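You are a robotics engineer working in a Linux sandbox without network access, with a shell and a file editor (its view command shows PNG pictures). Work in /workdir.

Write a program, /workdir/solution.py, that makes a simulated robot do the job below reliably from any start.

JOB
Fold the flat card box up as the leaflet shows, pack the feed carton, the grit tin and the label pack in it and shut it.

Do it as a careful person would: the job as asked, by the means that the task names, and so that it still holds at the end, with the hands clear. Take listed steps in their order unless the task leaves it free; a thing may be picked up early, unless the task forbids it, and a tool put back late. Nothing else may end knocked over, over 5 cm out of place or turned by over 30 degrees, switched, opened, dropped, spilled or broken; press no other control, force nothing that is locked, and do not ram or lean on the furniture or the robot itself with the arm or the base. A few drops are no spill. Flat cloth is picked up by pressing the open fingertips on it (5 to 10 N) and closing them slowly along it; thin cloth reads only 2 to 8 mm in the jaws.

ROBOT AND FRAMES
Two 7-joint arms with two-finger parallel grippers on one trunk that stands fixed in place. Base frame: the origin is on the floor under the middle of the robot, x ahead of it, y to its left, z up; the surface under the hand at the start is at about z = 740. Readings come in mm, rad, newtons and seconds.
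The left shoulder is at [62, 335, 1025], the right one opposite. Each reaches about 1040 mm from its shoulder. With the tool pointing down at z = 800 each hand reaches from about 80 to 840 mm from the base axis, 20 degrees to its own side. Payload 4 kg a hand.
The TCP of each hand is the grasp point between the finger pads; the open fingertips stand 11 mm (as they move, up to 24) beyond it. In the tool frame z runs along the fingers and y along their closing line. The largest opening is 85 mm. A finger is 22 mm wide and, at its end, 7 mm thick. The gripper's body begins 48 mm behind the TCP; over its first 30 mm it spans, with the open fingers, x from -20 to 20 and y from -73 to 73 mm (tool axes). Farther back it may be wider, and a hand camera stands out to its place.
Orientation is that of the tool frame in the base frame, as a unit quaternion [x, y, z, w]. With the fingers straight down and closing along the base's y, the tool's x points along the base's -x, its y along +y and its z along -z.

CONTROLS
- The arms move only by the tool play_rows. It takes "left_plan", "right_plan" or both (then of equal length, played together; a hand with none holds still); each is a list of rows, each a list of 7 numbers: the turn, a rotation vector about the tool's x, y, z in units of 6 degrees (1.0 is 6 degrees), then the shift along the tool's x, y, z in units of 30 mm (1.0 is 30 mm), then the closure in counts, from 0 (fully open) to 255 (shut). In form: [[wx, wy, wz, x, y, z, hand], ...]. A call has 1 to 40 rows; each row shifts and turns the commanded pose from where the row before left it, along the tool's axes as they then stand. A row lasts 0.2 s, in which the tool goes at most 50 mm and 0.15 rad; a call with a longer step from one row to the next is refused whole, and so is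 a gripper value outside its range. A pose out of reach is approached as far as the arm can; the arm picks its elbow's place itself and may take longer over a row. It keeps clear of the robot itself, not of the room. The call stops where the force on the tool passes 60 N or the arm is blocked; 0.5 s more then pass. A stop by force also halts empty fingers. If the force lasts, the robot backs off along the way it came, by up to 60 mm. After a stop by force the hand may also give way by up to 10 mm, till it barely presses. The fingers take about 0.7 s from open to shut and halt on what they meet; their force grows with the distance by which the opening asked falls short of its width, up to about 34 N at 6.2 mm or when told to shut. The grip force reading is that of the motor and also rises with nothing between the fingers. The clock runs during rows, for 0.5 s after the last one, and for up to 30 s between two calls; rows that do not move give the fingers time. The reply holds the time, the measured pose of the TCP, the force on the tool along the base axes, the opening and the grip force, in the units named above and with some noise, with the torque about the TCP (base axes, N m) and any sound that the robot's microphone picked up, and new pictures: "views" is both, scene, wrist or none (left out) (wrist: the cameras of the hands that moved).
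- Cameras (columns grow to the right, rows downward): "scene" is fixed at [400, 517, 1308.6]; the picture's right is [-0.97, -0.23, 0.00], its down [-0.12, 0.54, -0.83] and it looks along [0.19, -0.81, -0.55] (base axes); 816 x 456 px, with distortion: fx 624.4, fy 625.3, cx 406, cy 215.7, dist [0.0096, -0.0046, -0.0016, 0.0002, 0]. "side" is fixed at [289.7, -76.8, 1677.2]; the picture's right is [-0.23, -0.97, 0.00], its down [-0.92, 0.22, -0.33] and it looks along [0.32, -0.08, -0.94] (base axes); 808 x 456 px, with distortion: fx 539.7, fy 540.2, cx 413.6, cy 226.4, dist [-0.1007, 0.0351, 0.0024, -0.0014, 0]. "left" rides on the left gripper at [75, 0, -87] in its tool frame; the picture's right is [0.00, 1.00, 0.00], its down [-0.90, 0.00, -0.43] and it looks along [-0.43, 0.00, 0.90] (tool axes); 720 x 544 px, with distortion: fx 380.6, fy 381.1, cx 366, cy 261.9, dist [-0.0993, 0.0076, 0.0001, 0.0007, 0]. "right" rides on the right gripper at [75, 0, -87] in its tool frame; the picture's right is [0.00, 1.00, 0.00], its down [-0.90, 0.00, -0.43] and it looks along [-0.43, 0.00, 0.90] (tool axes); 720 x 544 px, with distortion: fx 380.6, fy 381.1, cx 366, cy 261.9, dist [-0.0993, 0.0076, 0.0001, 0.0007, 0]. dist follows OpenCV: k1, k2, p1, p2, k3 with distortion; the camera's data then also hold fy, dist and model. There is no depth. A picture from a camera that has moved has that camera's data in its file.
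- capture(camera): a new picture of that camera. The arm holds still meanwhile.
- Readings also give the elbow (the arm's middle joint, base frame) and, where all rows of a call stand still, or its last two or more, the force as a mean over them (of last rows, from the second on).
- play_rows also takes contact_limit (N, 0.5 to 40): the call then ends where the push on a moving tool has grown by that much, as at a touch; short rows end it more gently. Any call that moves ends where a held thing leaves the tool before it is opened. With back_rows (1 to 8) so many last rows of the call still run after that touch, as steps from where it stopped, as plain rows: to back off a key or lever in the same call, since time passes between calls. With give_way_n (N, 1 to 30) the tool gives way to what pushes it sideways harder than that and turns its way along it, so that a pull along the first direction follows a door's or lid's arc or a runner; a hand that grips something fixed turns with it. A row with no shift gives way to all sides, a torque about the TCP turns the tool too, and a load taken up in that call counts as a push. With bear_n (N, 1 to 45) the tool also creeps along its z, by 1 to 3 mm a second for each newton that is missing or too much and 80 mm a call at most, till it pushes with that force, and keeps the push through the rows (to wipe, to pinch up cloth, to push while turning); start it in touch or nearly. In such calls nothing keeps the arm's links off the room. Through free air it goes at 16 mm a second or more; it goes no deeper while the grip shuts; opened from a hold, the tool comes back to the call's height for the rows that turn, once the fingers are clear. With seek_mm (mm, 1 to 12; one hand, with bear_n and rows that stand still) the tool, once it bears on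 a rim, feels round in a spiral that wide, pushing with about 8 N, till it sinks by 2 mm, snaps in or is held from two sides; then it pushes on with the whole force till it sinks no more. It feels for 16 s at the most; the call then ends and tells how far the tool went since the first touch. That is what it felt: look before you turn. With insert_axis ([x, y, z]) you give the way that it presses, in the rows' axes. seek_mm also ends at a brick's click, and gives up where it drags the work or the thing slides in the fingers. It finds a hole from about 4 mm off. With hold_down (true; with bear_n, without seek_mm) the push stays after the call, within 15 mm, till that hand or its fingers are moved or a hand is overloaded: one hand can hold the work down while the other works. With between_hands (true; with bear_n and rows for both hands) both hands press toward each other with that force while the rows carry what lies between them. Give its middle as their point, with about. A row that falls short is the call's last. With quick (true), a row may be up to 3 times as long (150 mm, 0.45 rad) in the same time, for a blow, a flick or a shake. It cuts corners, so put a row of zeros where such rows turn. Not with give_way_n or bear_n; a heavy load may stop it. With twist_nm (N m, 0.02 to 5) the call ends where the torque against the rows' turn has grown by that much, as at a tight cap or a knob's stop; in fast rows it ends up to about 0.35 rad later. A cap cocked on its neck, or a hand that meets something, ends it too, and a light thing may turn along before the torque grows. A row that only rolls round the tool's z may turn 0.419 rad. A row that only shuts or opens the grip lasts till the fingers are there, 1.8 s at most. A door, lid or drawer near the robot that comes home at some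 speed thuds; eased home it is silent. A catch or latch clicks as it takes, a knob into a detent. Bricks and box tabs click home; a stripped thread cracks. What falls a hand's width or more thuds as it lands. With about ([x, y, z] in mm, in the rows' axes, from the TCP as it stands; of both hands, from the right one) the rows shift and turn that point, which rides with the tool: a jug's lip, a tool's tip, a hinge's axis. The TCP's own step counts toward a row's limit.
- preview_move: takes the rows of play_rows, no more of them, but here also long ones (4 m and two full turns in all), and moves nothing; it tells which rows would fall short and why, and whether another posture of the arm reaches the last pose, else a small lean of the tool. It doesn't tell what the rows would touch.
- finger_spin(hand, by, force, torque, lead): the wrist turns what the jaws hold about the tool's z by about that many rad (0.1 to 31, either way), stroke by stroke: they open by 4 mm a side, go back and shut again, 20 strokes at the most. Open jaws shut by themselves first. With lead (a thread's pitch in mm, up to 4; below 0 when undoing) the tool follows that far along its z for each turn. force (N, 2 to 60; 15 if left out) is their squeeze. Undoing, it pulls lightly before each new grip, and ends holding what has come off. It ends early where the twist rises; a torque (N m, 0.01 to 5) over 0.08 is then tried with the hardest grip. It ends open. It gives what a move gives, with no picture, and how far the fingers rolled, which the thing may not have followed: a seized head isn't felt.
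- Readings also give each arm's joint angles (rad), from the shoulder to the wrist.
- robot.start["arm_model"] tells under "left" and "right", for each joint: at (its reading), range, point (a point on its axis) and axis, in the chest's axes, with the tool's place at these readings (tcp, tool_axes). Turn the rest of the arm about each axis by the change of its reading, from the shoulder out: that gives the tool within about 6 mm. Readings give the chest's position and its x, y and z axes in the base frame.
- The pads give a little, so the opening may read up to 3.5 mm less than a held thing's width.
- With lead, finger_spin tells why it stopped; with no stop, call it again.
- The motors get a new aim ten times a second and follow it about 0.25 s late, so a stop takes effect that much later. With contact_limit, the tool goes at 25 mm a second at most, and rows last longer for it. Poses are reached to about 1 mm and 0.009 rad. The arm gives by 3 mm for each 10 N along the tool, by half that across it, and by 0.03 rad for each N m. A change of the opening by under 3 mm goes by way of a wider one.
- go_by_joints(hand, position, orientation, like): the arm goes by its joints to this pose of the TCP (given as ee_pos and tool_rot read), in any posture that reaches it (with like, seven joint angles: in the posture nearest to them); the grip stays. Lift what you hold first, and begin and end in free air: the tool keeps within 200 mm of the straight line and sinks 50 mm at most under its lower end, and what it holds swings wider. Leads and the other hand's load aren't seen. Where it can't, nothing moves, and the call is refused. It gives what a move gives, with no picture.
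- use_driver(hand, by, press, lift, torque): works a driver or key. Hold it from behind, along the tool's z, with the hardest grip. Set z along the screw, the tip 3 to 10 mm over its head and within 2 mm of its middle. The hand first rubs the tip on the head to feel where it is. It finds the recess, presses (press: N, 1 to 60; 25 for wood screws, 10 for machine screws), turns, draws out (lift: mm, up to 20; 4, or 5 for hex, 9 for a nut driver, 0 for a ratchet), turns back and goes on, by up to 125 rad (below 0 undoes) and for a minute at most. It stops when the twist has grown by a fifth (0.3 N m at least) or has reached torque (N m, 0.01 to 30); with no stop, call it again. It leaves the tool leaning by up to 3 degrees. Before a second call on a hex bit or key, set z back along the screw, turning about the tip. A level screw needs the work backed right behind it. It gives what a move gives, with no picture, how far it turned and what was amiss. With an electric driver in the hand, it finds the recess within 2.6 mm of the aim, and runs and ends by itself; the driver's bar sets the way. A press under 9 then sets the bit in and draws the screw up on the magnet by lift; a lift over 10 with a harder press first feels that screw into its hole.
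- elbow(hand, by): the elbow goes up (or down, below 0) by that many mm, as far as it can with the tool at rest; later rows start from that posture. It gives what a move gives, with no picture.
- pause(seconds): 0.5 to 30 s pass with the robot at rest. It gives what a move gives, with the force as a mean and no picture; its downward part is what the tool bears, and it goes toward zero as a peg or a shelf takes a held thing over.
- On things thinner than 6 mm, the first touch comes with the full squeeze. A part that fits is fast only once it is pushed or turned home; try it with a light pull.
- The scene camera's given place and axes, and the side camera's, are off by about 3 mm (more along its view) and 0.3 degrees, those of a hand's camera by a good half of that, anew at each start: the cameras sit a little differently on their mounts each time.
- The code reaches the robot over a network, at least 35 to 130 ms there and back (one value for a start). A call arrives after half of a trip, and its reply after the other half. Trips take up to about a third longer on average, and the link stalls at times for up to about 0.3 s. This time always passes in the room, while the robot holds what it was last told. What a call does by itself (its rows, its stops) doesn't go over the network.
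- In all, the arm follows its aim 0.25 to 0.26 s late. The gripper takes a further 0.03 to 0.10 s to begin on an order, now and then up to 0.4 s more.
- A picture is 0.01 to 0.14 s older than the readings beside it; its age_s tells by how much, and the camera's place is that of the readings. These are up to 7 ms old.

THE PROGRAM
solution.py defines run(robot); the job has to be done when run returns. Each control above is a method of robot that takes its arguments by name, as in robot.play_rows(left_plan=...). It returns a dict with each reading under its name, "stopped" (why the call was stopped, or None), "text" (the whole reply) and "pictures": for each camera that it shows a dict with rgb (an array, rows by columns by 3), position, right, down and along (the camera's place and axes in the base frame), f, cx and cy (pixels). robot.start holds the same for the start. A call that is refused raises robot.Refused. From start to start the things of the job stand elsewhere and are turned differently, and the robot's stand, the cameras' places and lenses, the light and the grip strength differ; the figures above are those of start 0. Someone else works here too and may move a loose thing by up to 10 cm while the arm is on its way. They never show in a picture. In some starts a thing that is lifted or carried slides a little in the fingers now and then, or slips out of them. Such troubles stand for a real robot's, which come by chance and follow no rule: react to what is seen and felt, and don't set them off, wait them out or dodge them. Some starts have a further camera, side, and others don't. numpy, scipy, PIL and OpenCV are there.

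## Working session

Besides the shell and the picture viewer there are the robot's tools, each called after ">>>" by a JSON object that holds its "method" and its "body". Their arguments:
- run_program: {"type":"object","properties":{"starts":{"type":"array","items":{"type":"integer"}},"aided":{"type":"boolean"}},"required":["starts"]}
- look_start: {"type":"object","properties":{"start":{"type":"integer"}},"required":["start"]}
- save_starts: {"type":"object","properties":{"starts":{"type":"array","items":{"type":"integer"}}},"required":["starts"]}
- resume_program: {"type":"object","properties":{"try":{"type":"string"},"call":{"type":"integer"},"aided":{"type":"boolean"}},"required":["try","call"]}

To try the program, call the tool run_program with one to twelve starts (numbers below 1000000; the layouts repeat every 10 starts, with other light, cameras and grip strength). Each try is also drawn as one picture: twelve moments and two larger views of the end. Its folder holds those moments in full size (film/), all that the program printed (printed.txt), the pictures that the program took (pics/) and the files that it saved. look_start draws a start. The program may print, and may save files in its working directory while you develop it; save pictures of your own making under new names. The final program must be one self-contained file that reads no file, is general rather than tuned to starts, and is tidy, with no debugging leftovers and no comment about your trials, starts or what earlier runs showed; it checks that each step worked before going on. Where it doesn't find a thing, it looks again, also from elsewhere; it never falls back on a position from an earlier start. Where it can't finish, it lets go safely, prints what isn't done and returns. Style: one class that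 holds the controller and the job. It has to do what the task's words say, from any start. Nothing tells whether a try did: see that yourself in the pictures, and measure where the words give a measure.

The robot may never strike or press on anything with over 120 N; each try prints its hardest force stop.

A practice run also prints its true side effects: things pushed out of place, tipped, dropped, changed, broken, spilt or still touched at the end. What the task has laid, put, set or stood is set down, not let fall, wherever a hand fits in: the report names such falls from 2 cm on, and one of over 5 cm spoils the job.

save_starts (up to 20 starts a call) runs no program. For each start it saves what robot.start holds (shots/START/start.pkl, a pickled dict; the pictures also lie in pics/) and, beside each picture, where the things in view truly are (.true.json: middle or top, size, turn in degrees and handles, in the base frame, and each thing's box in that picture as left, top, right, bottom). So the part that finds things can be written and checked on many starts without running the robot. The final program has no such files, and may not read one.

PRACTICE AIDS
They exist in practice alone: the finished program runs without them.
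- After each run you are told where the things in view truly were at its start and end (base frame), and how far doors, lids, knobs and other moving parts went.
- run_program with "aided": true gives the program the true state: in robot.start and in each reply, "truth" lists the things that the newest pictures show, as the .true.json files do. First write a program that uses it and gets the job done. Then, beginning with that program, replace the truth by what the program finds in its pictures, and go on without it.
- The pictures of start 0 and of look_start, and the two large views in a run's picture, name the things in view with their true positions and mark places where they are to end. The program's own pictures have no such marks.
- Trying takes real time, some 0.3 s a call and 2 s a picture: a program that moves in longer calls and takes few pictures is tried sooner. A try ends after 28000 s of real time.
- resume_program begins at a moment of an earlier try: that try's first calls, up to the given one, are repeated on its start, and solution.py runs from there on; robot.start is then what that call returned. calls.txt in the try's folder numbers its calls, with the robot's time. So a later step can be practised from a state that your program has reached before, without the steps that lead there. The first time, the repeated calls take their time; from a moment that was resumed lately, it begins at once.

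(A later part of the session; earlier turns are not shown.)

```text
truly, at the end (base frame, mm): flat card box middle [533.0, -152.0, 741.0], turned -170.0 degrees; feed carton middle [503.0, -129.0, 752.0], turned 10.0 degrees; flat card box inside top [533.0, -154.0, 743.0], turned -170.0 degrees; grit tin middle [568.0, -125.0, 752.0], turned 2.0 degrees; label pack middle [537.0, -181.0, 752.0], turned 10.0 degrees; flat card box wall top middle [520.0, -85.0, 791.0], turned to 78.6 degrees (shut 90.0, open 0.0); flat card box front wall middle [520.0, -81.0, 766.0], turned to 89.5 degrees (shut 90.0, open 0.0); flat card box inner wall middle [521.0, -88.0, 768.0], turned to 100.4 degrees (shut 90.0, open 0.0); flat card box lid flap middle [522.0, -93.0, 770.0], turned to 86.9 degrees (shut 90.0, open 0.0); flat card box right lid wing middle [457.0, -170.0, 772.0], turned to 89.2 degrees (shut 90.0, open 0.0); flat card box lid middle [534.0, -159.0, 790.0], turned to 92.8 degrees (shut 90.0, open 0.0); flat card box right side middle [452.0, -167.0, 766.0], turned to 89.2 degrees (shut 90.0, open 0.0); flat card box back wall middle [546.0, -224.0, 766.0], turned to 87.5 degrees (shut 90.0, open 0.0); flat card box left lid wing middle [609.0, -142.0, 772.0], turned to 91.0 degrees (shut 90.0, open 0.0); flat card box left back ear middle [598.0, -210.0, 766.0], turned to 89.4 degrees (shut 90.0, open 0.0); flat card box left side middle [613.0, -137.0, 766.0], turned to 89.2 degrees (shut 90.0, open 0.0)
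truly, parts that move: flat card box right side turns from 90 (shut) to 0 (open) degrees: -0 at the start, -0 to 142.1 on the way, 89.2 at the end; flat card box right back ear turns from 90 (shut) to 0 (open) degrees: 0 at the start, -16.9 to 172 on the way, 89.4 at the end; flat card box right front ear turns from 90 (shut) to 0 (open) degrees: -0 at the start, -16.9 to 149 on the way, 89.6 at the end; flat card box inner wall turns from 90 (shut) to 0 (open) degrees: 0 at the start, 0 to 146.9 on the way, 100.4 at the end; flat card box wall top turns from 90 (shut) to 0 (open) degrees: -0 at the start, -0.4 to 80.6 on the way, 78.6 at the end; flat card box back wall turns from 90 (shut) to 0 (open) degrees: -0 at the start, -0.7 to 90.6 on the way, 87.5 at the end; flat card box front wall turns from 90 (shut) to 0 (open) degrees: -0 at the start, -0.2 to 92.3 on the way, 89.5 at the end; flat card box right lid wing turns from 90 (shut) to 0 (open) degrees: 0 at the start, 0 to 155.4 on the way, 89.2 at the end
  DROP feed carton (array([  0.7, -34.1,  11.8]), 4, 0)
Setback in packing the feed carton: INDUCED: the held thing left the tool
  at call 251
  DROP feed carton (array([  0.3, -35.6,  11.8]), -1, 0)
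Setback in packing the feed carton: stopped in row 3 (right hand): the held thing left the tool; the commanded pose is now the measured one
  at call 303
  DROP grit tin (array([106.4, -96.1,   8.8]), -9, 0)
Setback in packing the grit tin: INDUCED: the held thing left the tool
  at call 371
Setback in packing the label pack: the fingers came down on something
  at call 410
  DROP label pack (array([12.9, 27.9, 11.8]), 5, 0)
Setback in packing the label pack: INDUCED: the held thing left the tool
  at call 437
The box is folded, packed and shut.
calls 512 t 1034.0

start 84: the program ran to its end; ended at 883 s after 426 calls; force stops 1, the hardest at 76 N; side effects: label pack was let fall 4 cm into its place; picture: runs/060_start84/film.png
truly, at the start (base frame, mm): flat card box middle [608.0, -64.0, 741.0], turned 13.0 degrees; feed carton middle [746.0, 172.0, 749.0], turned 88.0 degrees; flat card box inside top [608.0, -62.0, 743.0], turned 13.0 degrees; grit tin middle [782.0, -36.0, 749.0], turned -80.0 degrees; label pack middle [676.0, -314.0, 749.0], turned -167.0 degrees; flat card box left front ear middle [527.0, -182.0, 741.0], turned to -0.0 degrees (shut 90.0, open 0.0); flat card box inner wall middle [642.0, -211.0, 741.0], turned to 0.0 degrees (shut 90.0, open 0.0); flat card box left side middle [505.0, -87.0, 741.0], turned to -0.0 degrees (shut 90.0, open 0.0); flat card box wall top middle [636.0, -185.0, 741.0], turned to -0.0 degrees (shut 90.0, open 0.0); flat card box front wall middle [630.0, -157.0, 741.0], turned to -0.0 degrees (shut 90.0, open 0.0); flat card box left lid wing middle [473.0, 100.0, 741.0], turned to 0.0 degrees (shut 90.0, open 0.0); flat card box lid flap middle [547.0, 203.0, 741.0], turned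 to 0.0 degrees (shut 90.0, open 0.0); flat card box lid middle [566.0, 119.0, 741.0], turned to -0.0 degrees (shut 90.0, open 0.0); flat card box left back ear middle [484.0, 6.0, 741.0], turned to 0.0 degrees (shut 90.0, open 0.0); flat card box back wall middle [587.0, 30.0, 741.0], turned to -0.0 degrees (shut 90.0, open 0.0); flat card box right front ear middle [734.0, -135.0, 741.0], turned to -0.0 degrees (shut 90.0, open 0.0)
truly, at the end (base frame, mm): flat card box middle [534.0, -89.0, 741.0], turned -1.0 degrees; feed carton middle [514.0, -115.0, 752.0], turned 3.0 degrees; flat card box inside top [534.0, -87.0, 743.0], turned -1.0 degrees; grit tin middle [576.0, -110.0, 752.0], turned -83.0 degrees; label pack middle [533.0, -59.0, 756.0], turned 179.0 degrees; flat card box wall top middle [533.0, -157.0, 791.0], turned to 79.5 degrees (shut 90.0, open 0.0); flat card box left front ear middle [481.0, -157.0, 766.0], turned to 89.6 degrees (shut 90.0, open 0.0); flat card box front wall middle [533.0, -161.0, 766.0], turned to 89.5 degrees (shut 90.0, open 0.0); flat card box inner wall middle [533.0, -154.0, 768.0], turned to 99.5 degrees (shut 90.0, open 0.0); flat card box lid flap middle [533.0, -149.0, 770.0], turned to 86.8 degrees (shut 90.0, open 0.0); flat card box right front ear middle [586.0, -158.0, 766.0], turned to 89.6 degrees (shut 90.0, open 0.0); flat card box left lid wing middle [458.0, -84.0, 772.0], turned to 91.1 degrees (shut 90.0, open 0.0); flat card box lid middle [534.0, -82.0, 790.0], turned to 92.9 degrees (shut 90.0, open 0.0); flat card box left side middle [452.0, -88.0, 766.0], turned to 89.3 degrees (shut 90.0, open 0.0); flat card box left back ear middle [481.0, -20.0, 766.0], turned to 89.7 degrees (shut 90.0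, open 0.0); flat card box back wall middle [535.0, -16.0, 766.0], turned to 87.5 degrees (shut 90.0, open 0.0)
truly, parts that move: flat card box left front ear turns from 90 (shut) to 0 (open) degrees: -0 at the start, -22.6 to 150.5 on the way, 89.6 at the end; flat card box inner wall turns from 90 (shut) to 0 (open) degrees: 0 at the start, 0 to 147.1 on the way, 99.5 at the end; flat card box left side turns from 90 (shut) to 0 (open) degrees: -0 at the start, -0 to 144.2 on the way, 89.3 at the end; flat card box wall top turns from 90 (shut) to 0 (open) degrees: -0 at the start, -0 to 81.1 on the way, 79.5 at the end; flat card box front wall turns from 90 (shut) to 0 (open) degrees: -0 at the start, -0.2 to 90.6 on the way, 89.5 at the end; flat card box left lid wing turns from 90 (shut) to 0 (open) degrees: 0 at the start, 0 to 159.1 on the way, 91.1 at the end; flat card box lid flap turns from 90 (shut) to 0 (open) degrees: 0 at the start, 0 to 118.4 on the way, 86.8 at the end; flat card box lid turns from 90 (shut) to 0 (open) degrees: -0 at the start, -0.3 to 92.9 on the way, 92.9 at the end
  DROP feed carton (array([14.2, 59.7, 36. ]), 33, 47)
Setback in packing the feed carton: INDUCED: the held thing left the tool
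  at call 208
  DROP grit tin (array([18.9, 19. , 12. ]), -61, 180)
Setback in packing the grit tin: INDUCED: the held thing left the tool
  at call 267
Setback in packing the grit tin: stopped in row 16 (left hand): the force on the tool passed its limit at 76 N (the readings are from after the stop) (hand on the other arm); the commanded pose is now the measured one
  at call 285
Setback in packing the label pack: the jaws haven't got it
  at call 332
  DROP label pack (array([15.6, 30.9, 16. ]), 7, 90)
Setback in packing the label pack: INDUCED: the held thing left the tool
  at call 359
The box is folded, packed and shut.
calls 426 t 882.4

start 85: the program ran to its end; ended at 1469 s after 758 calls; force stops 0; side effects: none; picture: runs/060_start85/film.png
truly, at the start (base frame, mm): flat card box middle [512.0, -74.0, 741.0], turned -18.0 degrees; feed carton middle [727.0, 192.0, 749.0], turned 67.0 degrees; flat card box inside top [513.0, -72.0, 743.0], turned -18.0 degrees; grit tin middle [739.0, 83.0, 749.0], turned -93.0 degrees; label pack middle [630.0, -259.0, 749.0], turned -81.0 degrees; flat card box left lid wing middle [482.0, 137.0, 741.0], turned to 0.0 degrees (shut 90.0, open 0.0); flat card box lid flap middle [599.0, 186.0, 741.0], turned to 0.0 degrees (shut 90.0, open 0.0); flat card box lid middle [571.0, 104.0, 741.0], turned to -0.0 degrees (shut 90.0, open 0.0); flat card box left back ear middle [442.0, 51.0, 741.0], turned to 0.0 degrees (shut 90.0, open 0.0); flat card box back wall middle [543.0, 18.0, 741.0], turned to -0.0 degrees (shut 90.0, open 0.0); flat card box inner wall middle [464.0, -218.0, 741.0], turned to 0.0 degrees (shut 90.0, open 0.0); flat card box right lid wing middle [663.0, 77.0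, 741.0], turned to 0.0 degrees (shut 90.0, open 0.0); flat card box wall top middle [473.0, -191.0, 741.0], turned to -0.0 degrees (shut 90.0, open 0.0); red tray middle [490.0, 415.0, 760.0], turned -90.0 degrees; flat card box front wall middle [482.0, -165.0, 741.0], turned to -0.0 degrees (shut 90.0, open 0.0); flat card box right front ear middle [582.0, -200.0, 741.0], turned to -0.0 degrees (shut 90.0, open 0.0)
truly, at the end (base frame, mm): flat card box middle [478.0, -182.0, 741.0], turned 1.0 degrees; feed carton middle [440.0, -207.0, 761.0], turned 20.0 degrees; flat card box inside top [478.0, -180.0, 743.0], turned 1.0 degrees; grit tin middle [497.0, -156.0, 752.0], turned 27.0 degrees; label pack middle [507.0, -200.0, 752.0], turned -147.0 degrees; flat card box wall top middle [480.0, -251.0, 791.0], turned to 78.4 degrees (shut 90.0, open 0.0); flat card box lid flap middle [479.0, -241.0, 791.0], turned to 92.1 degrees (shut 90.0, open 0.0); flat card box front wall middle [480.0, -254.0, 766.0], turned to 89.5 degrees (shut 90.0, open 0.0); flat card box inner wall middle [479.0, -247.0, 768.0], turned to 100.6 degrees (shut 90.0, open 0.0); flat card box left lid wing middle [400.0, -181.0, 783.0], turned to 87.5 degrees (shut 90.0, open 0.0); flat card box lid middle [478.0, -174.0, 801.0], turned to 84.4 degrees (shut 90.0, open 0.0); flat card box left side middle [396.0, -184.0, 766.0], turned to 89.0 degrees (shut 90.0, open 0.0); flat card box left back ear middle [422.0, -115.0, 766.0], turned to 89.3 degrees (shut 90.0, open 0.0); flat card box back wall middle [476.0, -109.0, 766.0], turned to 86.7 degrees (shut 90.0, open 0.0); flat card box right lid wing middle [556.0, -178.0, 783.0], turned to 87.8 degrees (shut 90.0, open 0.0);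 flat card box right back ear middle [531.0, -112.0, 767.0], turned to 89.3 degrees (shut 90.0, open 0.0)
truly, parts that move: flat card box left lid wing turns from 90 (shut) to 0 (open) degrees: 0 at the start, 0 to 160.1 on the way, 87.5 at the end; flat card box lid flap turns from 90 (shut) to 0 (open) degrees: 0 at the start, -0.1 to 123.7 on the way, 92.1 at the end; flat card box lid turns from 90 (shut) to 0 (open) degrees: -0 at the start, -1.2 to 84.7 on the way, 84.4 at the end; flat card box left back ear turns from 90 (shut) to 0 (open) degrees: 0 at the start, -19.6 to 172 on the way, 89.3 at the end; flat card box back wall turns from 90 (shut) to 0 (open) degrees: -0 at the start, -0.9 to 90.6 on the way, 86.7 at the end; flat card box inner wall turns from 90 (shut) to 0 (open) degrees: 0 at the start, 0 to 143.2 on the way, 100.6 at the end; flat card box right lid wing turns from 90 (shut) to 0 (open) degrees: 0 at the start, 0 to 158.1 on the way, 87.8 at the end; flat card box wall top turns from 90 (shut) to 0 (open) degrees: -0 at the start, -0 to 80.4 on the way, 78.4 at the end
  DROP feed carton (array([38.4, 93.4, 20.9]), 26, 90)
Setback in packing the feed carton: INDUCED: the held thing left the tool
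  at call 215
  DROP grit tin (array([95. , 35. , 23.9]), 90, 87)
Setback in packing the grit tin: INDUCED: the held thing left the tool
  at call 260
  DROP label pack (array([ 35.4, -20.6,  34.9]), 39, 48)
Setback in packing the label pack: INDUCED: the held thing left the tool
  at call 314
Setback in packing the label pack: the jaws haven't got it
  at call 339
Setback in packing the label pack: the jaws haven't got it
  at call 362
Setback in packing the label pack: the fingers came down on something
  at call 387
Setback in packing the label pack: the jaws haven't got it
  at call 419
FAILED packing the label pack
Setback in raising the lid: it lies too flat
  at call 443
Setback in raising the lid: it lies too flat
  at call 478
Setback in raising the lid: it lies too flat
  at call 517
Setback in raising the lid: it lies too flat
  at call 556
Setback in shutting the lid: the flap has come down on the front wall
  at call 610
Setback in shutting the lid: the flap has come down on the front wall
  at call 648
Setback in shutting the lid: the flap has come down on the front wall
  at call 686
Setback in shutting the lid: the flap has come down on the front wall
  at call 720
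Setback in shutting the lid: the flap has come down on the front wall
  at call 754
Not done: shutting the lid
calls 758 t 1469.2

start 86: the program ran to its end; ended at 858 s after 402 calls; force stops 0; side effects: kit feed was dropped, not set down; kit labels was dropped, not set down; feed carton was let fall 6 cm into its place; label pack was let fall 5 cm into its place; picture: runs/060_start86/film.png
truly, at the start (base frame, mm): flat card box middle [601.0, 90.0, 741.0], turned 172.0 degrees; feed carton middle [792.0, 202.0, 749.0], turned -114.0 degrees; flat card box inside top [601.0, 88.0, 743.0], turned 172.0 degrees; grit tin middle [811.0, -68.0, 749.0], turned -93.0 degrees; label pack middle [732.0, -230.0, 749.0], turned -55.0 degrees; flat card box right front ear middle [511.0, 202.0, 741.0], turned to -0.0 degrees (shut 90.0, open 0.0); flat card box lid flap middle [561.0, -181.0, 741.0], turned to 0.0 degrees (shut 90.0, open 0.0); flat card box inner wall middle [623.0, 240.0, 741.0], turned to 0.0 degrees (shut 90.0, open 0.0); flat card box wall top middle [619.0, 213.0, 741.0], turned to -0.0 degrees (shut 90.0, open 0.0); flat card box right lid wing middle [479.0, -85.0, 741.0], turned to 0.0 degrees (shut 90.0, open 0.0); flat card box right side middle [496.0, 105.0, 741.0], turned to -0.0 degrees (shut 90.0, open 0.0); flat card box front wall middle [615.0, 185.0, 741.0], turned to -0.0 degrees (shut 90.0, open 0.0); flat card box lid middle [574.0, -95.0, 741.0], turned to 0.0 degrees (shut 90.0, open 0.0); flat card box left lid wing middle [668.0, -112.0, 741.0], turned to 0.0 degrees (shut 90.0, open 0.0); red tray middle [590.0, 465.0, 760.0], turned -90.0 degrees; flat card box back wall middle [587.0, -5.0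, 741.0], turned to -0.0 degrees (shut 90.0, open 0.0)
truly, at the end (base frame, mm): flat card box middle [487.0, -95.0, 741.0], turned -156.0 degrees; feed carton middle [452.0, -82.0, 752.0], turned -156.0 degrees; flat card box inside top [488.0, -97.0, 743.0], turned -156.0 degrees; grit tin middle [510.0, -58.0, 767.0], turned -157.0 degrees; label pack middle [499.0, -122.0, 752.0], turned 24.0 degrees; flat card box wall top middle [459.0, -33.0, 791.0], turned to 79.5 degrees (shut 90.0, open 0.0); flat card box lid flap middle [462.0, -40.0, 774.0], turned to 88.4 degrees (shut 90.0, open 0.0); flat card box front wall middle [457.0, -30.0, 766.0], turned to 89.5 degrees (shut 90.0, open 0.0); flat card box inner wall middle [460.0, -36.0, 768.0], turned to 99.6 degrees (shut 90.0, open 0.0); flat card box right lid wing middle [419.0, -129.0, 774.0], turned to 93.5 degrees (shut 90.0, open 0.0); flat card box lid middle [490.0, -102.0, 792.0], turned to 91.0 degrees (shut 90.0, open 0.0); flat card box right side middle [412.0, -129.0, 766.0], turned to 89.5 degrees (shut 90.0, open 0.0); flat card box right back ear middle [465.0, -180.0, 766.0], turned to 89.4 degrees (shut 90.0, open 0.0); flat card box back wall middle [517.0, -161.0, 766.0], turned to 87.3 degrees (shut 90.0, open 0.0); flat card box left lid wing middle [558.0, -67.0, 774.0], turned to 91.6 degrees (shut 90.0, open 0.0); purple t-shirt middle [614.0, -580.0, 770.0]
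truly, parts that move: flat card box right front ear turns from 90 (shut) to 0 (open) degrees: -0 at the start, -22.6 to 149.6 on the way, 89.6 at the end; flat card box lid flap turns from 90 (shut) to 0 (open) degrees: 0 at the start, 0 to 114.6 on the way, 88.4 at the end; flat card box inner wall turns from 90 (shut) to 0 (open) degrees: 0 at the start, 0 to 146.2 on the way, 99.6 at the end; flat card box wall top turns from 90 (shut) to 0 (open) degrees: -0 at the start, -0 to 81.2 on the way, 79.5 at the end; flat card box right lid wing turns from 90 (shut) to 0 (open) degrees: 0 at the start, 0 to 163.4 on the way, 93.5 at the end; flat card box right side turns from 90 (shut) to 0 (open) degrees: -0 at the start, -0 to 144.2 on the way, 89.5 at the end; flat card box front wall turns from 90 (shut) to 0 (open) degrees: -0 at the start, -0.2 to 90.5 on the way, 89.5 at the end; flat card box lid turns from 90 (shut) to 0 (open) degrees: 0 at the start, -0.2 to 91.1 on the way, 91 at the end
  DROP feed carton (array([16.3, -9.3, 11.8]), 9, 0)
Setback in packing the feed carton: INDUCED: the held thing left the tool
  at call 233
  DROP grit tin (array([91.7, 39.8, 24.8]), -90, 91)
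Setback in packing the grit tin: INDUCED: the held thing left the tool
  at call 277
  DROP label pack (array([ 5.9, 37. , 11.8]), -4, 0)
Setback in packing the label pack: INDUCED: the held thing left the tool
  at call 329
The box is folded, packed and shut.
calls 402 t 858.1

start 87: the program ran to its end; ended at 1086 s after 554 calls; force stops 0; side effects: none; picture: runs/060_start87/film.png
truly, at the start (base frame, mm): flat card box middle [576.0, -68.0, 741.0], turned 175.0 degrees; feed carton middle [691.0, 177.0, 749.0], turned 178.0 degrees; flat card box inside top [575.0, -70.0, 743.0], turned 175.0 degrees; grit tin middle [774.0, -88.0, 749.0], turned -1.0 degrees; label pack middle [791.0, 111.0, 749.0], turned 71.0 degrees; flat card box right lid wing middle [463.0, -249.0, 741.0], turned to 0.0 degrees (shut 90.0, open 0.0); flat card box right back ear middle [461.0, -153.0, 741.0], turned to 0.0 degrees (shut 90.0, open 0.0); flat card box lid middle [558.0, -254.0, 741.0], turned to 0.0 degrees (shut 90.0, open 0.0); flat card box back wall middle [567.0, -164.0, 741.0], turned to -0.0 degrees (shut 90.0, open 0.0); flat card box lid flap middle [550.0, -340.0, 741.0], turned to 0.0 degrees (shut 90.0, open 0.0); flat card box right side middle [470.0, -58.0, 741.0], turned to -0.0 degrees (shut 90.0, open 0.0); flat card box left lid wing middle [653.0, -266.0, 741.0], turned to 0.0 degrees (shut 90.0, open 0.0); flat card box left back ear middle [672.0, -173.0, 741.0], turned to 0.0 degrees (shut 90.0, open 0.0); flat card box right front ear middle [479.0, 39.0, 741.0], turned to -0.0 degrees (shut 90.0, open 0.0); flat card box left side middle [681.0, -78.0, 741.0], turned to -0.0 degrees (shut 90.0, open 0.0); flat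 card box inner wall middle [590.0, 83.0, 741.0], turned to 0.0 degrees (shut 90.0, open 0.0)
truly, at the end (base frame, mm): flat card box middle [570.0, -9.0, 741.0], turned -180.0 degrees; feed carton middle [542.0, 19.0, 752.0], turned 179.0 degrees; flat card box inside top [570.0, -11.0, 743.0], turned -180.0 degrees; label pack middle [570.0, -39.0, 752.0], turned 1.0 degrees; flat card box wall top middle [570.0, 59.0, 791.0], turned to 78.8 degrees (shut 90.0, open 0.0); flat card box front wall middle [570.0, 63.0, 766.0], turned to 89.5 degrees (shut 90.0, open 0.0); flat card box inner wall middle [570.0, 56.0, 768.0], turned to 100.2 degrees (shut 90.0, open 0.0); flat card box lid flap middle [570.0, 51.0, 767.0], turned to 86.6 degrees (shut 90.0, open 0.0); flat card box right lid wing middle [494.0, -14.0, 770.0], turned to 91.4 degrees (shut 90.0, open 0.0); flat card box right side middle [488.0, -10.0, 766.0], turned to 89.4 degrees (shut 90.0, open 0.0); flat card box lid middle [570.0, -16.0, 789.0], turned to 93.2 degrees (shut 90.0, open 0.0); flat card box right back ear middle [516.0, -78.0, 766.0], turned to 89.4 degrees (shut 90.0, open 0.0); flat card box back wall middle [571.0, -82.0, 766.0], turned to 88.1 degrees (shut 90.0, open 0.0); flat card box left lid wing middle [646.0, -13.0, 770.0], turned to 93.7 degrees (shut 90.0, open 0.0); flat card box left back ear middle [625.0, -77.0, 766.0], turned to 90.4 degrees (shut 90.0, open 0.0); flat card box left side middle [652.0, -9.0, 766.0], turned to 89.4 degrees (shut 90.0, open 0.0)
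truly, parts that move: flat card box right lid wing turns from 90 (shut) to 0 (open) degrees: 0 at the start, 0 to 159.5 on the way, 91.4 at the end; flat card box right back ear turns from 90 (shut) to 0 (open) degrees: 0 at the start, -18.7 to 172 on the way, 89.4 at the end; flat card box lid turns from 90 (shut) to 0 (open) degrees: 0 at the start, -0.2 to 93.2 on the way, 93.2 at the end; flat card box back wall turns from 90 (shut) to 0 (open) degrees: -0 at the start, -1.1 to 90.6 on the way, 88.1 at the end; flat card box lid flap turns from 90 (shut) to 0 (open) degrees: 0 at the start, 0 to 117.2 on the way, 86.6 at the end; flat card box right side turns from 90 (shut) to 0 (open) degrees: -0 at the start, -0 to 142.8 on the way, 89.4 at the end; flat card box left lid wing turns from 90 (shut) to 0 (open) degrees: 0 at the start, 0 to 164.5 on the way, 93.7 at the end; flat card box left back ear turns from 90 (shut) to 0 (open) degrees: 0 at the start, -9.2 to 172 on the way, 90.4 at the end
  DROP feed carton (array([  37.6, -124.1,    8.9]), -1, 180)
Setback in packing the feed carton: INDUCED: the held thing left the tool
  at call 235
  DROP grit tin (array([24.6, -6.6, 24.9]), -21, 140)
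Setback in packing the grit tin: INDUCED: the held thing left the tool
  at call 280
Setback in packing the grit tin: the fingers came down on something
  at call 319
Setback in packing the grit tin: the jaws haven't got it
  at call 400
  DROP label pack (array([22.7, -3.2, 27.9]), 75, 21)
Setback in packing the label pack: INDUCED: the held thing left the tool
  at call 477
The box is folded, packed and shut.
calls 554 t 1086.1

start 89: the program ran to its end; ended at 1531 s after 753 calls; force stops 0; side effects: none; picture: runs/060_start89/film.png
truly, at the start (base frame, mm): flat card box middle [470.0, 14.0, 741.0], turned -179.0 degrees; feed carton middle [697.0, 64.0, 749.0], turned 150.0 degrees; flat card box inside top [470.0, 12.0, 743.0], turned -179.0 degrees; grit tin middle [661.0, -39.0, 749.0], turned -87.0 degrees; label pack middle [702.0, -180.0, 749.0], turned -69.0 degrees; flat card box inner wall middle [466.0, 165.0, 741.0], turned to 0.0 degrees (shut 90.0, open 0.0); flat card box wall top middle [467.0, 138.0, 741.0], turned to -0.0 degrees (shut 90.0, open 0.0); flat card box front wall middle [467.0, 110.0, 741.0], turned to -0.0 degrees (shut 90.0, open 0.0); flat card box left front ear middle [573.0, 114.0, 741.0], turned to -0.0 degrees (shut 90.0, open 0.0); red tray middle [490.0, 365.0, 760.0], turned -90.0 degrees; flat card box lid middle [474.0, -174.0, 741.0], turned to 0.0 degrees (shut 90.0, open 0.0); flat card box right front ear middle [361.0, 108.0, 741.0], turned to -0.0 degrees (shut 90.0, open 0.0); flat card box left lid wing middle [570.0, -174.0, 741.0], turned to 0.0 degrees (shut 90.0, open 0.0); flat card box lid flap middle [476.0, -260.0, 741.0], turned to 0.0 degrees (shut 90.0, open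 0.0); flat card box back wall middle [472.0, -83.0, 741.0], turned to -0.0 degrees (shut 90.0, open 0.0); flat card box left side middle [576.0, 16.0, 741.0], turned to -0.0 degrees (shut 90.0, open 0.0)
truly, at the end (base frame, mm): flat card box middle [530.0, -27.0, 741.0], turned -180.0 degrees; feed carton middle [570.0, 18.0, 752.0], turned -180.0 degrees; flat card box inside top [530.0, -29.0, 743.0], turned -180.0 degrees; grit tin middle [578.0, -9.0, 767.0], turned -180.0 degrees; label pack middle [540.0, -36.0, 752.0], turned 6.0 degrees; flat card box wall top middle [530.0, 42.0, 791.0], turned to 76.3 degrees (shut 90.0, open 0.0); flat card box front wall middle [530.0, 45.0, 766.0], turned to 89.6 degrees (shut 90.0, open 0.0); flat card box inner wall middle [530.0, 38.0, 768.0], turned to 102.6 degrees (shut 90.0, open 0.0); flat card box lid flap middle [531.0, -100.0, 907.0], turned to 30.6 degrees (shut 90.0, open 0.0); flat card box right side middle [448.0, -27.0, 766.0], turned to 88.6 degrees (shut 90.0, open 0.0); flat card box lid middle [531.0, -128.0, 827.0], turned to 77.5 degrees (shut 90.0, open 0.0); flat card box right lid wing middle [455.0, -110.0, 826.0], turned to 92.6 degrees (shut 90.0, open 0.0); flat card box right back ear middle [475.0, -89.0, 767.0], turned to 103.4 degrees (shut 90.0, open 0.0); flat card box left side middle [613.0, -26.0, 766.0], turned to 88.5 degrees (shut 90.0, open 0.0); flat card box left lid wing middle [607.0, -109.0, 826.0], turned to 94.1 degrees (shut 90.0, open 0.0); flat card box back wall middle [531.0, -121.0, 752.0], turned to 25.2 degrees (shut 90.0, open 0.0)
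truly, parts that move: flat card box inner wall turns from 90 (shut) to 0 (open) degrees: 0 at the start, 0 to 145.9 on the way, 102.6 at the end; flat card box wall top turns from 90 (shut) to 0 (open) degrees: -0 at the start, -0 to 80.7 on the way, 76.3 at the end; flat card box front wall turns from 90 (shut) to 0 (open) degrees: -0 at the start, -0.2 to 90.6 on the way, 89.6 at the end; flat card box left front ear turns from 90 (shut) to 0 (open) degrees: -0 at the start, -10.3 to 150.1 on the way, 89.9 at the end; flat card box lid turns from 90 (shut) to 0 (open) degrees: 0 at the start, -0.2 to 126.7 on the way, 77.5 at the end; flat card box right front ear turns from 90 (shut) to 0 (open) degrees: -0 at the start, -23.4 to 149.2 on the way, 89.6 at the end; flat card box left lid wing turns from 90 (shut) to 0 (open) degrees: 0 at the start, 0 to 163.6 on the way, 94.1 at the end; flat card box lid flap turns from 90 (shut) to 0 (open) degrees: 0 at the start, -0.2 to 111.7 on the way, 30.6 at the end
  DROP feed carton (array([ 45.9, -34. ,  34.1]), 9, 41)
Setback in packing the feed carton: INDUCED: the held thing left the tool
  at call 214
Setback in packing the feed carton: no hand gets round it
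  at call 297
Setback in packing the feed carton: no hand gets round it
  at call 397
Setback in packing the feed carton: there is no room for the jaws round it
  at call 415
Setback in packing the feed carton: there is no room for the jaws round it
  at call 433
FAILED packing the feed carton
  DROP grit tin (array([56.5,  3.1, 23.1]), -74, 31)
Setback in packing the grit tin: INDUCED: the held thing left the tool
  at call 448
Setback in packing the grit tin: no hand gets round it
  at call 569
  DROP label pack (array([61.8, 49.7, 45.1]), -56, 44)
Setback in packing the label pack: INDUCED: the held thing left the tool
  at call 622
  DROP label pack (array([59.4, 53.6, 43.1]), -61, 39)
Setback in packing the label pack: stopped in row 3 (right hand): the held thing left the tool; the commanded pose is now the measured one
  at call 653
Setback in shutting the lid: the flap has come down on the front wall
  at call 713
Setback in shutting the lid: the box can't be made out
  at call 722
Setback in shutting the lid: the box can't be made out
  at call 731
Setback in shutting the lid: the box can't be made out
  at call 740
Setback in shutting the lid: the box can't be made out
  at call 749
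Not done: shutting the lid
calls 753 t 1531.2
```

```bash
cd /workdir && wc -l src/*.py && cat src/f_pack.py
```

```text
  194 src/a_head.py
  133 src/b_arms.py
  257 src/c_eyes.py
  237 src/d_look.py
  271 src/e_fold.py
  209 src/f_pack.py
   81 src/g_shut.py
   38 src/h_job.py
 1420 total

    # ------------------------------------------------------------------ packing

    @staticmethod
    def gripping(foot, heading, pitch, roll, gap):
        """The pose of jaws round a thing that lies along a heading, as low as their lean allows."""
        along = down(roll, pitch) @ np.array([heading, np.cross(Z, heading), Z])
        return Pose(foot + (1.5 + 11 * abs(sin(pitch)) + (gap / 2 + 7) * abs(sin(roll))) * Z, along, heading, gap)

    def taking(self, thing, grasp, slack):
        """The pose round a thing where it lies, with the jaws so much wider than it."""
        (origin, axes), foot = self.frame(), self.frame(thing)[0]
        heading = turn(Z, self.state[thing, "yaw"] + grasp.spin)[:, 0]
        return self.gripping((foot - origin) @ axes, heading @ axes, grasp.pitch, grasp.roll, self.size(thing)[1] + slack)

    def putting(self, thing, grasp, slack):
        """The pose round a thing where it is let go in the box."""
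        (x, y), width = SPOTS[thing], self.size(thing)[1]
        return self.gripping(point(x, max(y, FINGER_ROOM + width / 2), CARD), X, grasp.pitch, grasp.roll / 2, width + slack)

    def surroundings(self, thing, margin):
        """The map of heights round a thing. What is packed already lies at its spot."""
        origin, axes = self.frame()
        for packed in set(ITEMS) - self.found:
            self.place_model(packed, origin + axes @ point(*SPOTS[packed], CARD), axes[:, 0])
        return self.heights(["box", *set(ITEMS) - {thing}], margin)

    def choose_grasp(self, thing):
        """The most upright grasp that has room at the thing and reaches both the thing and the box."""
        is_round = self.is_round(thing)
        grasps = itertools.product(HANDS, range(0, 360, 15 if is_round else 180),
                                   range(-20, 31, 5), [0] if is_round else range(-20, 21, 4))
        options, heights = [], {margin: self.surroundings(thing, margin) for margin in (2, 8)}
        for grasp in itertools.starmap(Grasp, grasps):
            take, put = self.taking(thing, grasp, SLACK), self.putting(thing, grasp, 0)
            spare = min(self.spare_reach(grasp.hand, shifted(pose, lift * Z)) for pose in (take, put) for lift in (0, CARRY))
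            if take.camera[0] > -0.5 and spare > -8:
                across = abs(self.state[thing, "y"] - SHOULDERS[grasp.hand][1])
                awkward = abs(grasp.pitch) + 3 * abs(grasp.roll) - 15 * take.camera[0] + across / 20
                options += [(awkward - min(spare, 15) - 3 * margin, margin, grasp) for margin in heights]
        for _, margin, grasp in sorted(options):
            take = self.taking(thing, grasp, SLACK)
            coming = [gripper_points(shifted(take, -back * take.along)) + 2 * Z for back in (0, 12, 24)]
            span = take.gap / 2 * np.cross(take.along, take.camera)
            between = take.tip + 12 * Z + np.linspace(-span, span, 16)
            if self.is_clear(np.vstack([*coming, between]), heights[margin]):
                return grasp
        return None

    def way_clear(self, thing):
        """The shortest free way, in the base frame, to where the jaws get round a thing."""
        before, outline = self.state, self.solids(thing, as_seen=False)[0]
        raised = self.surroundings(thing, 0) > self.state[thing, "z"] + 8
        ways = [point(x, y, 0) for x, y in itertools.product(range(-72, 73, 8), repeat=2)]
        for way in sorted(ways, key=np.linalg.norm)[1:]:
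            overlaps = [raised[self.cover(raised.shape, [self.on_map(outline + share * way)]) > 0].sum() for share in (0, 0.5, 1)]
            if max(overlaps) == overlaps[0]:
                self.state = {**before, (thing, "x"): before[thing, "x"] + way[0], (thing, "y"): before[thing, "y"] + way[1]}
                grasp, self.state = self.choose_grasp(thing), before
                if grasp:
                    return way + 7 * unit(way)
        raise Setback("there is no room for the jaws round it")

    def drag_clear(self, thing):
        """Gives the jaws room at a thing: one that lies on the box is drawn aside by pressing on its top."""
        (origin, axes), (foot, turned) = self.frame(), self.frame(thing)
        top = (foot + turned[:, 2] * self.size(thing)[2] - origin) @ axes
        if abs(top[0]) > 80 or not -72 < top[1] < 254:
            return self.make_room("packing", wide=True)
        way = self.way_clear(thing)
        if top[1] < 72:
            hand, end = self.front, -Y
            self.park(*HANDS)
            self.hold(self.back, point(0, 170, CARD), -45, 20)
        else:
            hand, end = self.back, Y
            self.hold_front_wall(45, 15)
        poses = [Pose(top + 4 * unit(way) @ axes, -Z, camera) for camera in (X, end)]
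        pose = max(poses, key=lambda each: self.is_clear(gripper_points(each), self.surroundings(thing, 2)))
        self.travel(hand, shifted(pose, 35 * Z))
        self.move(hand, shifted(pose, -15 * Z), contact_limit=3)
        self.bear(hand, 7)
        self.follow(hand, [(self.aim[hand][0] + way, self.aim[hand][1], 0)], step=6)
        self.move(hand, self.here(hand), shifted(self.here(hand), 40 * Z), step=10)
        self.place_model(thing, foot + way, turned[:, 0])
        self.let_go()
        self.park(*HANDS)
        self.look(hand)

    def hover(self, thing):
        """Brings a hand over a thing, following it where it has been moved, and gives the grasp."""
        just_found = False
        for _ in range(5):
            grasp = self.choose_grasp(thing)
            if not grasp:
                self.drag_clear(thing)
            else:
                take = self.taking(thing, grasp, SLACK)
                self.park(OTHER[grasp.hand])
                view = self.view_from(grasp.hand, shifted(take, -80 * take.along), 130)
                if self.locate(thing, [view], 140) or just_found:
                    seen, just_found = self.taking(thing, grasp, SLACK), False
                    if np.linalg.norm(seen.tip - take.tip) < 12 and seen.camera @ take.camera > cos(12):
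                        return grasp
                    continue
            self.find(thing)
            just_found = True
        raise Setback("no hand gets round it")

    def pick_up(self, thing, grasp):
        hand, width = grasp.hand, self.size(thing)[1]
        take = self.taking(thing, grasp, SLACK)
        self.move(hand, shifted(take, -28 * take.along))
        if self.move(hand, take, contact_limit=5):
            if self.here(hand).tip[2] > take.tip[2] + 6:
                raise Setback("the fingers came down on something")
            self.state[thing, "z"] += self.here(hand).tip[2] - take.tip[2] + 2
        self.move(hand, *[self.taking(thing, grasp, 4)] * 2)
        self.set_gap(hand, width - 7)
        if thing in self.strayed and self.reading[hand + "_finger_gap"] < width - 5:
            self.state[thing, "stance"] = ON_EDGE
            width = self.size(thing)[1]
            self.set_gap(hand, width - 7)
        if not width - 5 < self.reading[hand + "_finger_gap"] < width + 6:
            raise Setback("the jaws haven't got it")

    def set_down(self, thing, grasp):
        """Carries the held thing over its spot, allows for how it sits in the jaws, and lowers it till it touches."""
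        hand, (origin, axes) = grasp.hand, self.frame()
        take, put = self.taking(thing, grasp, -7), self.putting(thing, grasp, -7)
        grip = put.tip[2] - CARD
        self.move(hand, shifted(take, CARRY * Z), shifted(take, CARRY * Z + (put.tip - take.tip) * [0.3, 0.3, 0]), step=25, carrying=True)
        target = put
        for _ in range(3):
            self.move(hand, shifted(target, CARRY * Z), step=25, carrying=True)
            held, heading = origin + axes @ (self.here(hand).tip - grip * Z), axes @ put.camera
            target = shifted(put, -self.seat(thing, self.view(hand), held, heading) @ axes)
            self.move(hand, shifted(target, CARRY * Z), shifted(target, 26 * Z), step=20, carrying=True)
            self.move(hand, shifted(target, -8 * Z), contact_limit=3, carrying=True)
            if self.here(hand).tip[2] < target.tip[2] + 11:
                break
        self.place_model(thing, origin + axes @ (put.tip - grip * Z), axes @ put.camera)
        rest = shifted(self.here(hand), 0.5 * Z)._replace(gap=self.size(thing)[1] + 10)
        self.move(hand, rest, rest, rest, shifted(rest, -28 * rest.along), step=15)

    def seat(self, thing, view, foot, heading):
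        """How far the held thing sits from where it should in the jaws, as far as a view shows."""
        best, offset = 0.5, np.zeros(3)
        for slip in (0, -9, 9, -18, 18):
            self.place_model(thing, foot + slip * heading, heading)
            quality = self.fit(thing, [view], spans=(24, 12, 6, 3))
            if quality > best + 0.05:
                best, offset = quality, self.frame(thing)[0] - foot
        return offset

    def place_model(self, thing, foot, heading):
        values = *(foot - self.state["table"] * Z), np.degrees(np.arctan2(heading[1], heading[0])), 0.0
        self.state.update(zip(((thing, key) for key in ("x", "y", "z", "yaw", "tilt")), values))

    def push_to_spot(self, thing, grasp):
        """Pushes a thing from where it was let go toward the front wall, with the narrow side of shut fingers."""
        (x, y), half = SPOTS[thing], self.size(thing)[1] / 2
        options = [(hand, Pose(point(x, y + half + 12, CARD + 7), down(0, pitch), Y if hand == self.back else -Y))
                   for pitch in (0, 10, 20) for hand in (grasp.hand, OTHER[grasp.hand])]
        hand, end = max(options, key=lambda option: min(self.spare_reach(*option), 10))
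        start = shifted(end, (FINGER_ROOM + half - y + 8) * Y)
        self.park(OTHER[hand])
        self.travel(hand, shifted(start, -25 * start.along), 70)
        self.move(hand, start, end, contact_limit=6)
        self.move(hand, shifted(self.here(hand), 5 * Y), shifted(start, -60 * start.along), step=20)

    def lies_inside(self, thing, leeway):
        """Looks whether a thing lies in the box, that near to its spot and out of the way of lid and flap."""
        self.park(*HANDS)
        view, before = self.look(self.back if SPOTS[thing][1] < 0 else self.front), dict(self.state)
        origin, axes = self.frame()
        self.place_model(thing, origin + CARD * Z, axes[:, 0])
        if not self.locate(thing, [view], 85):
            self.state = before
            return False
        corners = (self.solids(thing, as_seen=False)[0] - origin) @ axes
        return bool((corners > (-75.5, -58, -10)).all() and (corners < (75.5, 70, 57)).all()
                    and np.linalg.norm(corners.mean(axis=0)[:2] - SPOTS[thing]) < leeway)

    def transfer(self, thing):
        """Takes a thing from wherever it lies to its spot."""
        self.park(*HANDS)
        self.look(self.back)
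        grasp = self.hover(thing)
        try:
            self.pick_up(thing, grasp)
            self.set_down(thing, grasp)
            if SPOTS[thing][1] - self.size(thing)[1] / 2 < FINGER_ROOM - 4:
                self.push_to_spot(thing, grasp)
            if not self.lies_inside(thing, 12):
                raise Setback("it doesn't lie at its spot")
        except Setback:
            self.strayed.add(thing)
            here = self.here(grasp.hand)
            if here.gap < self.size(thing)[1] < self.reading[grasp.hand + "_finger_gap"] + 5:
                self.move(grasp.hand, shifted(here, -here.tip[2] * Z), contact_limit=3)
            raise

    def pack(self, thing):
        """Packs a thing. After several setbacks, any place in the box that lets it shut will do."""
        self.let_go()
        if self.retry < 3 or not self.lies_inside(thing, 100):
            self.transfer(thing)
        self.found.discard(thing)
```

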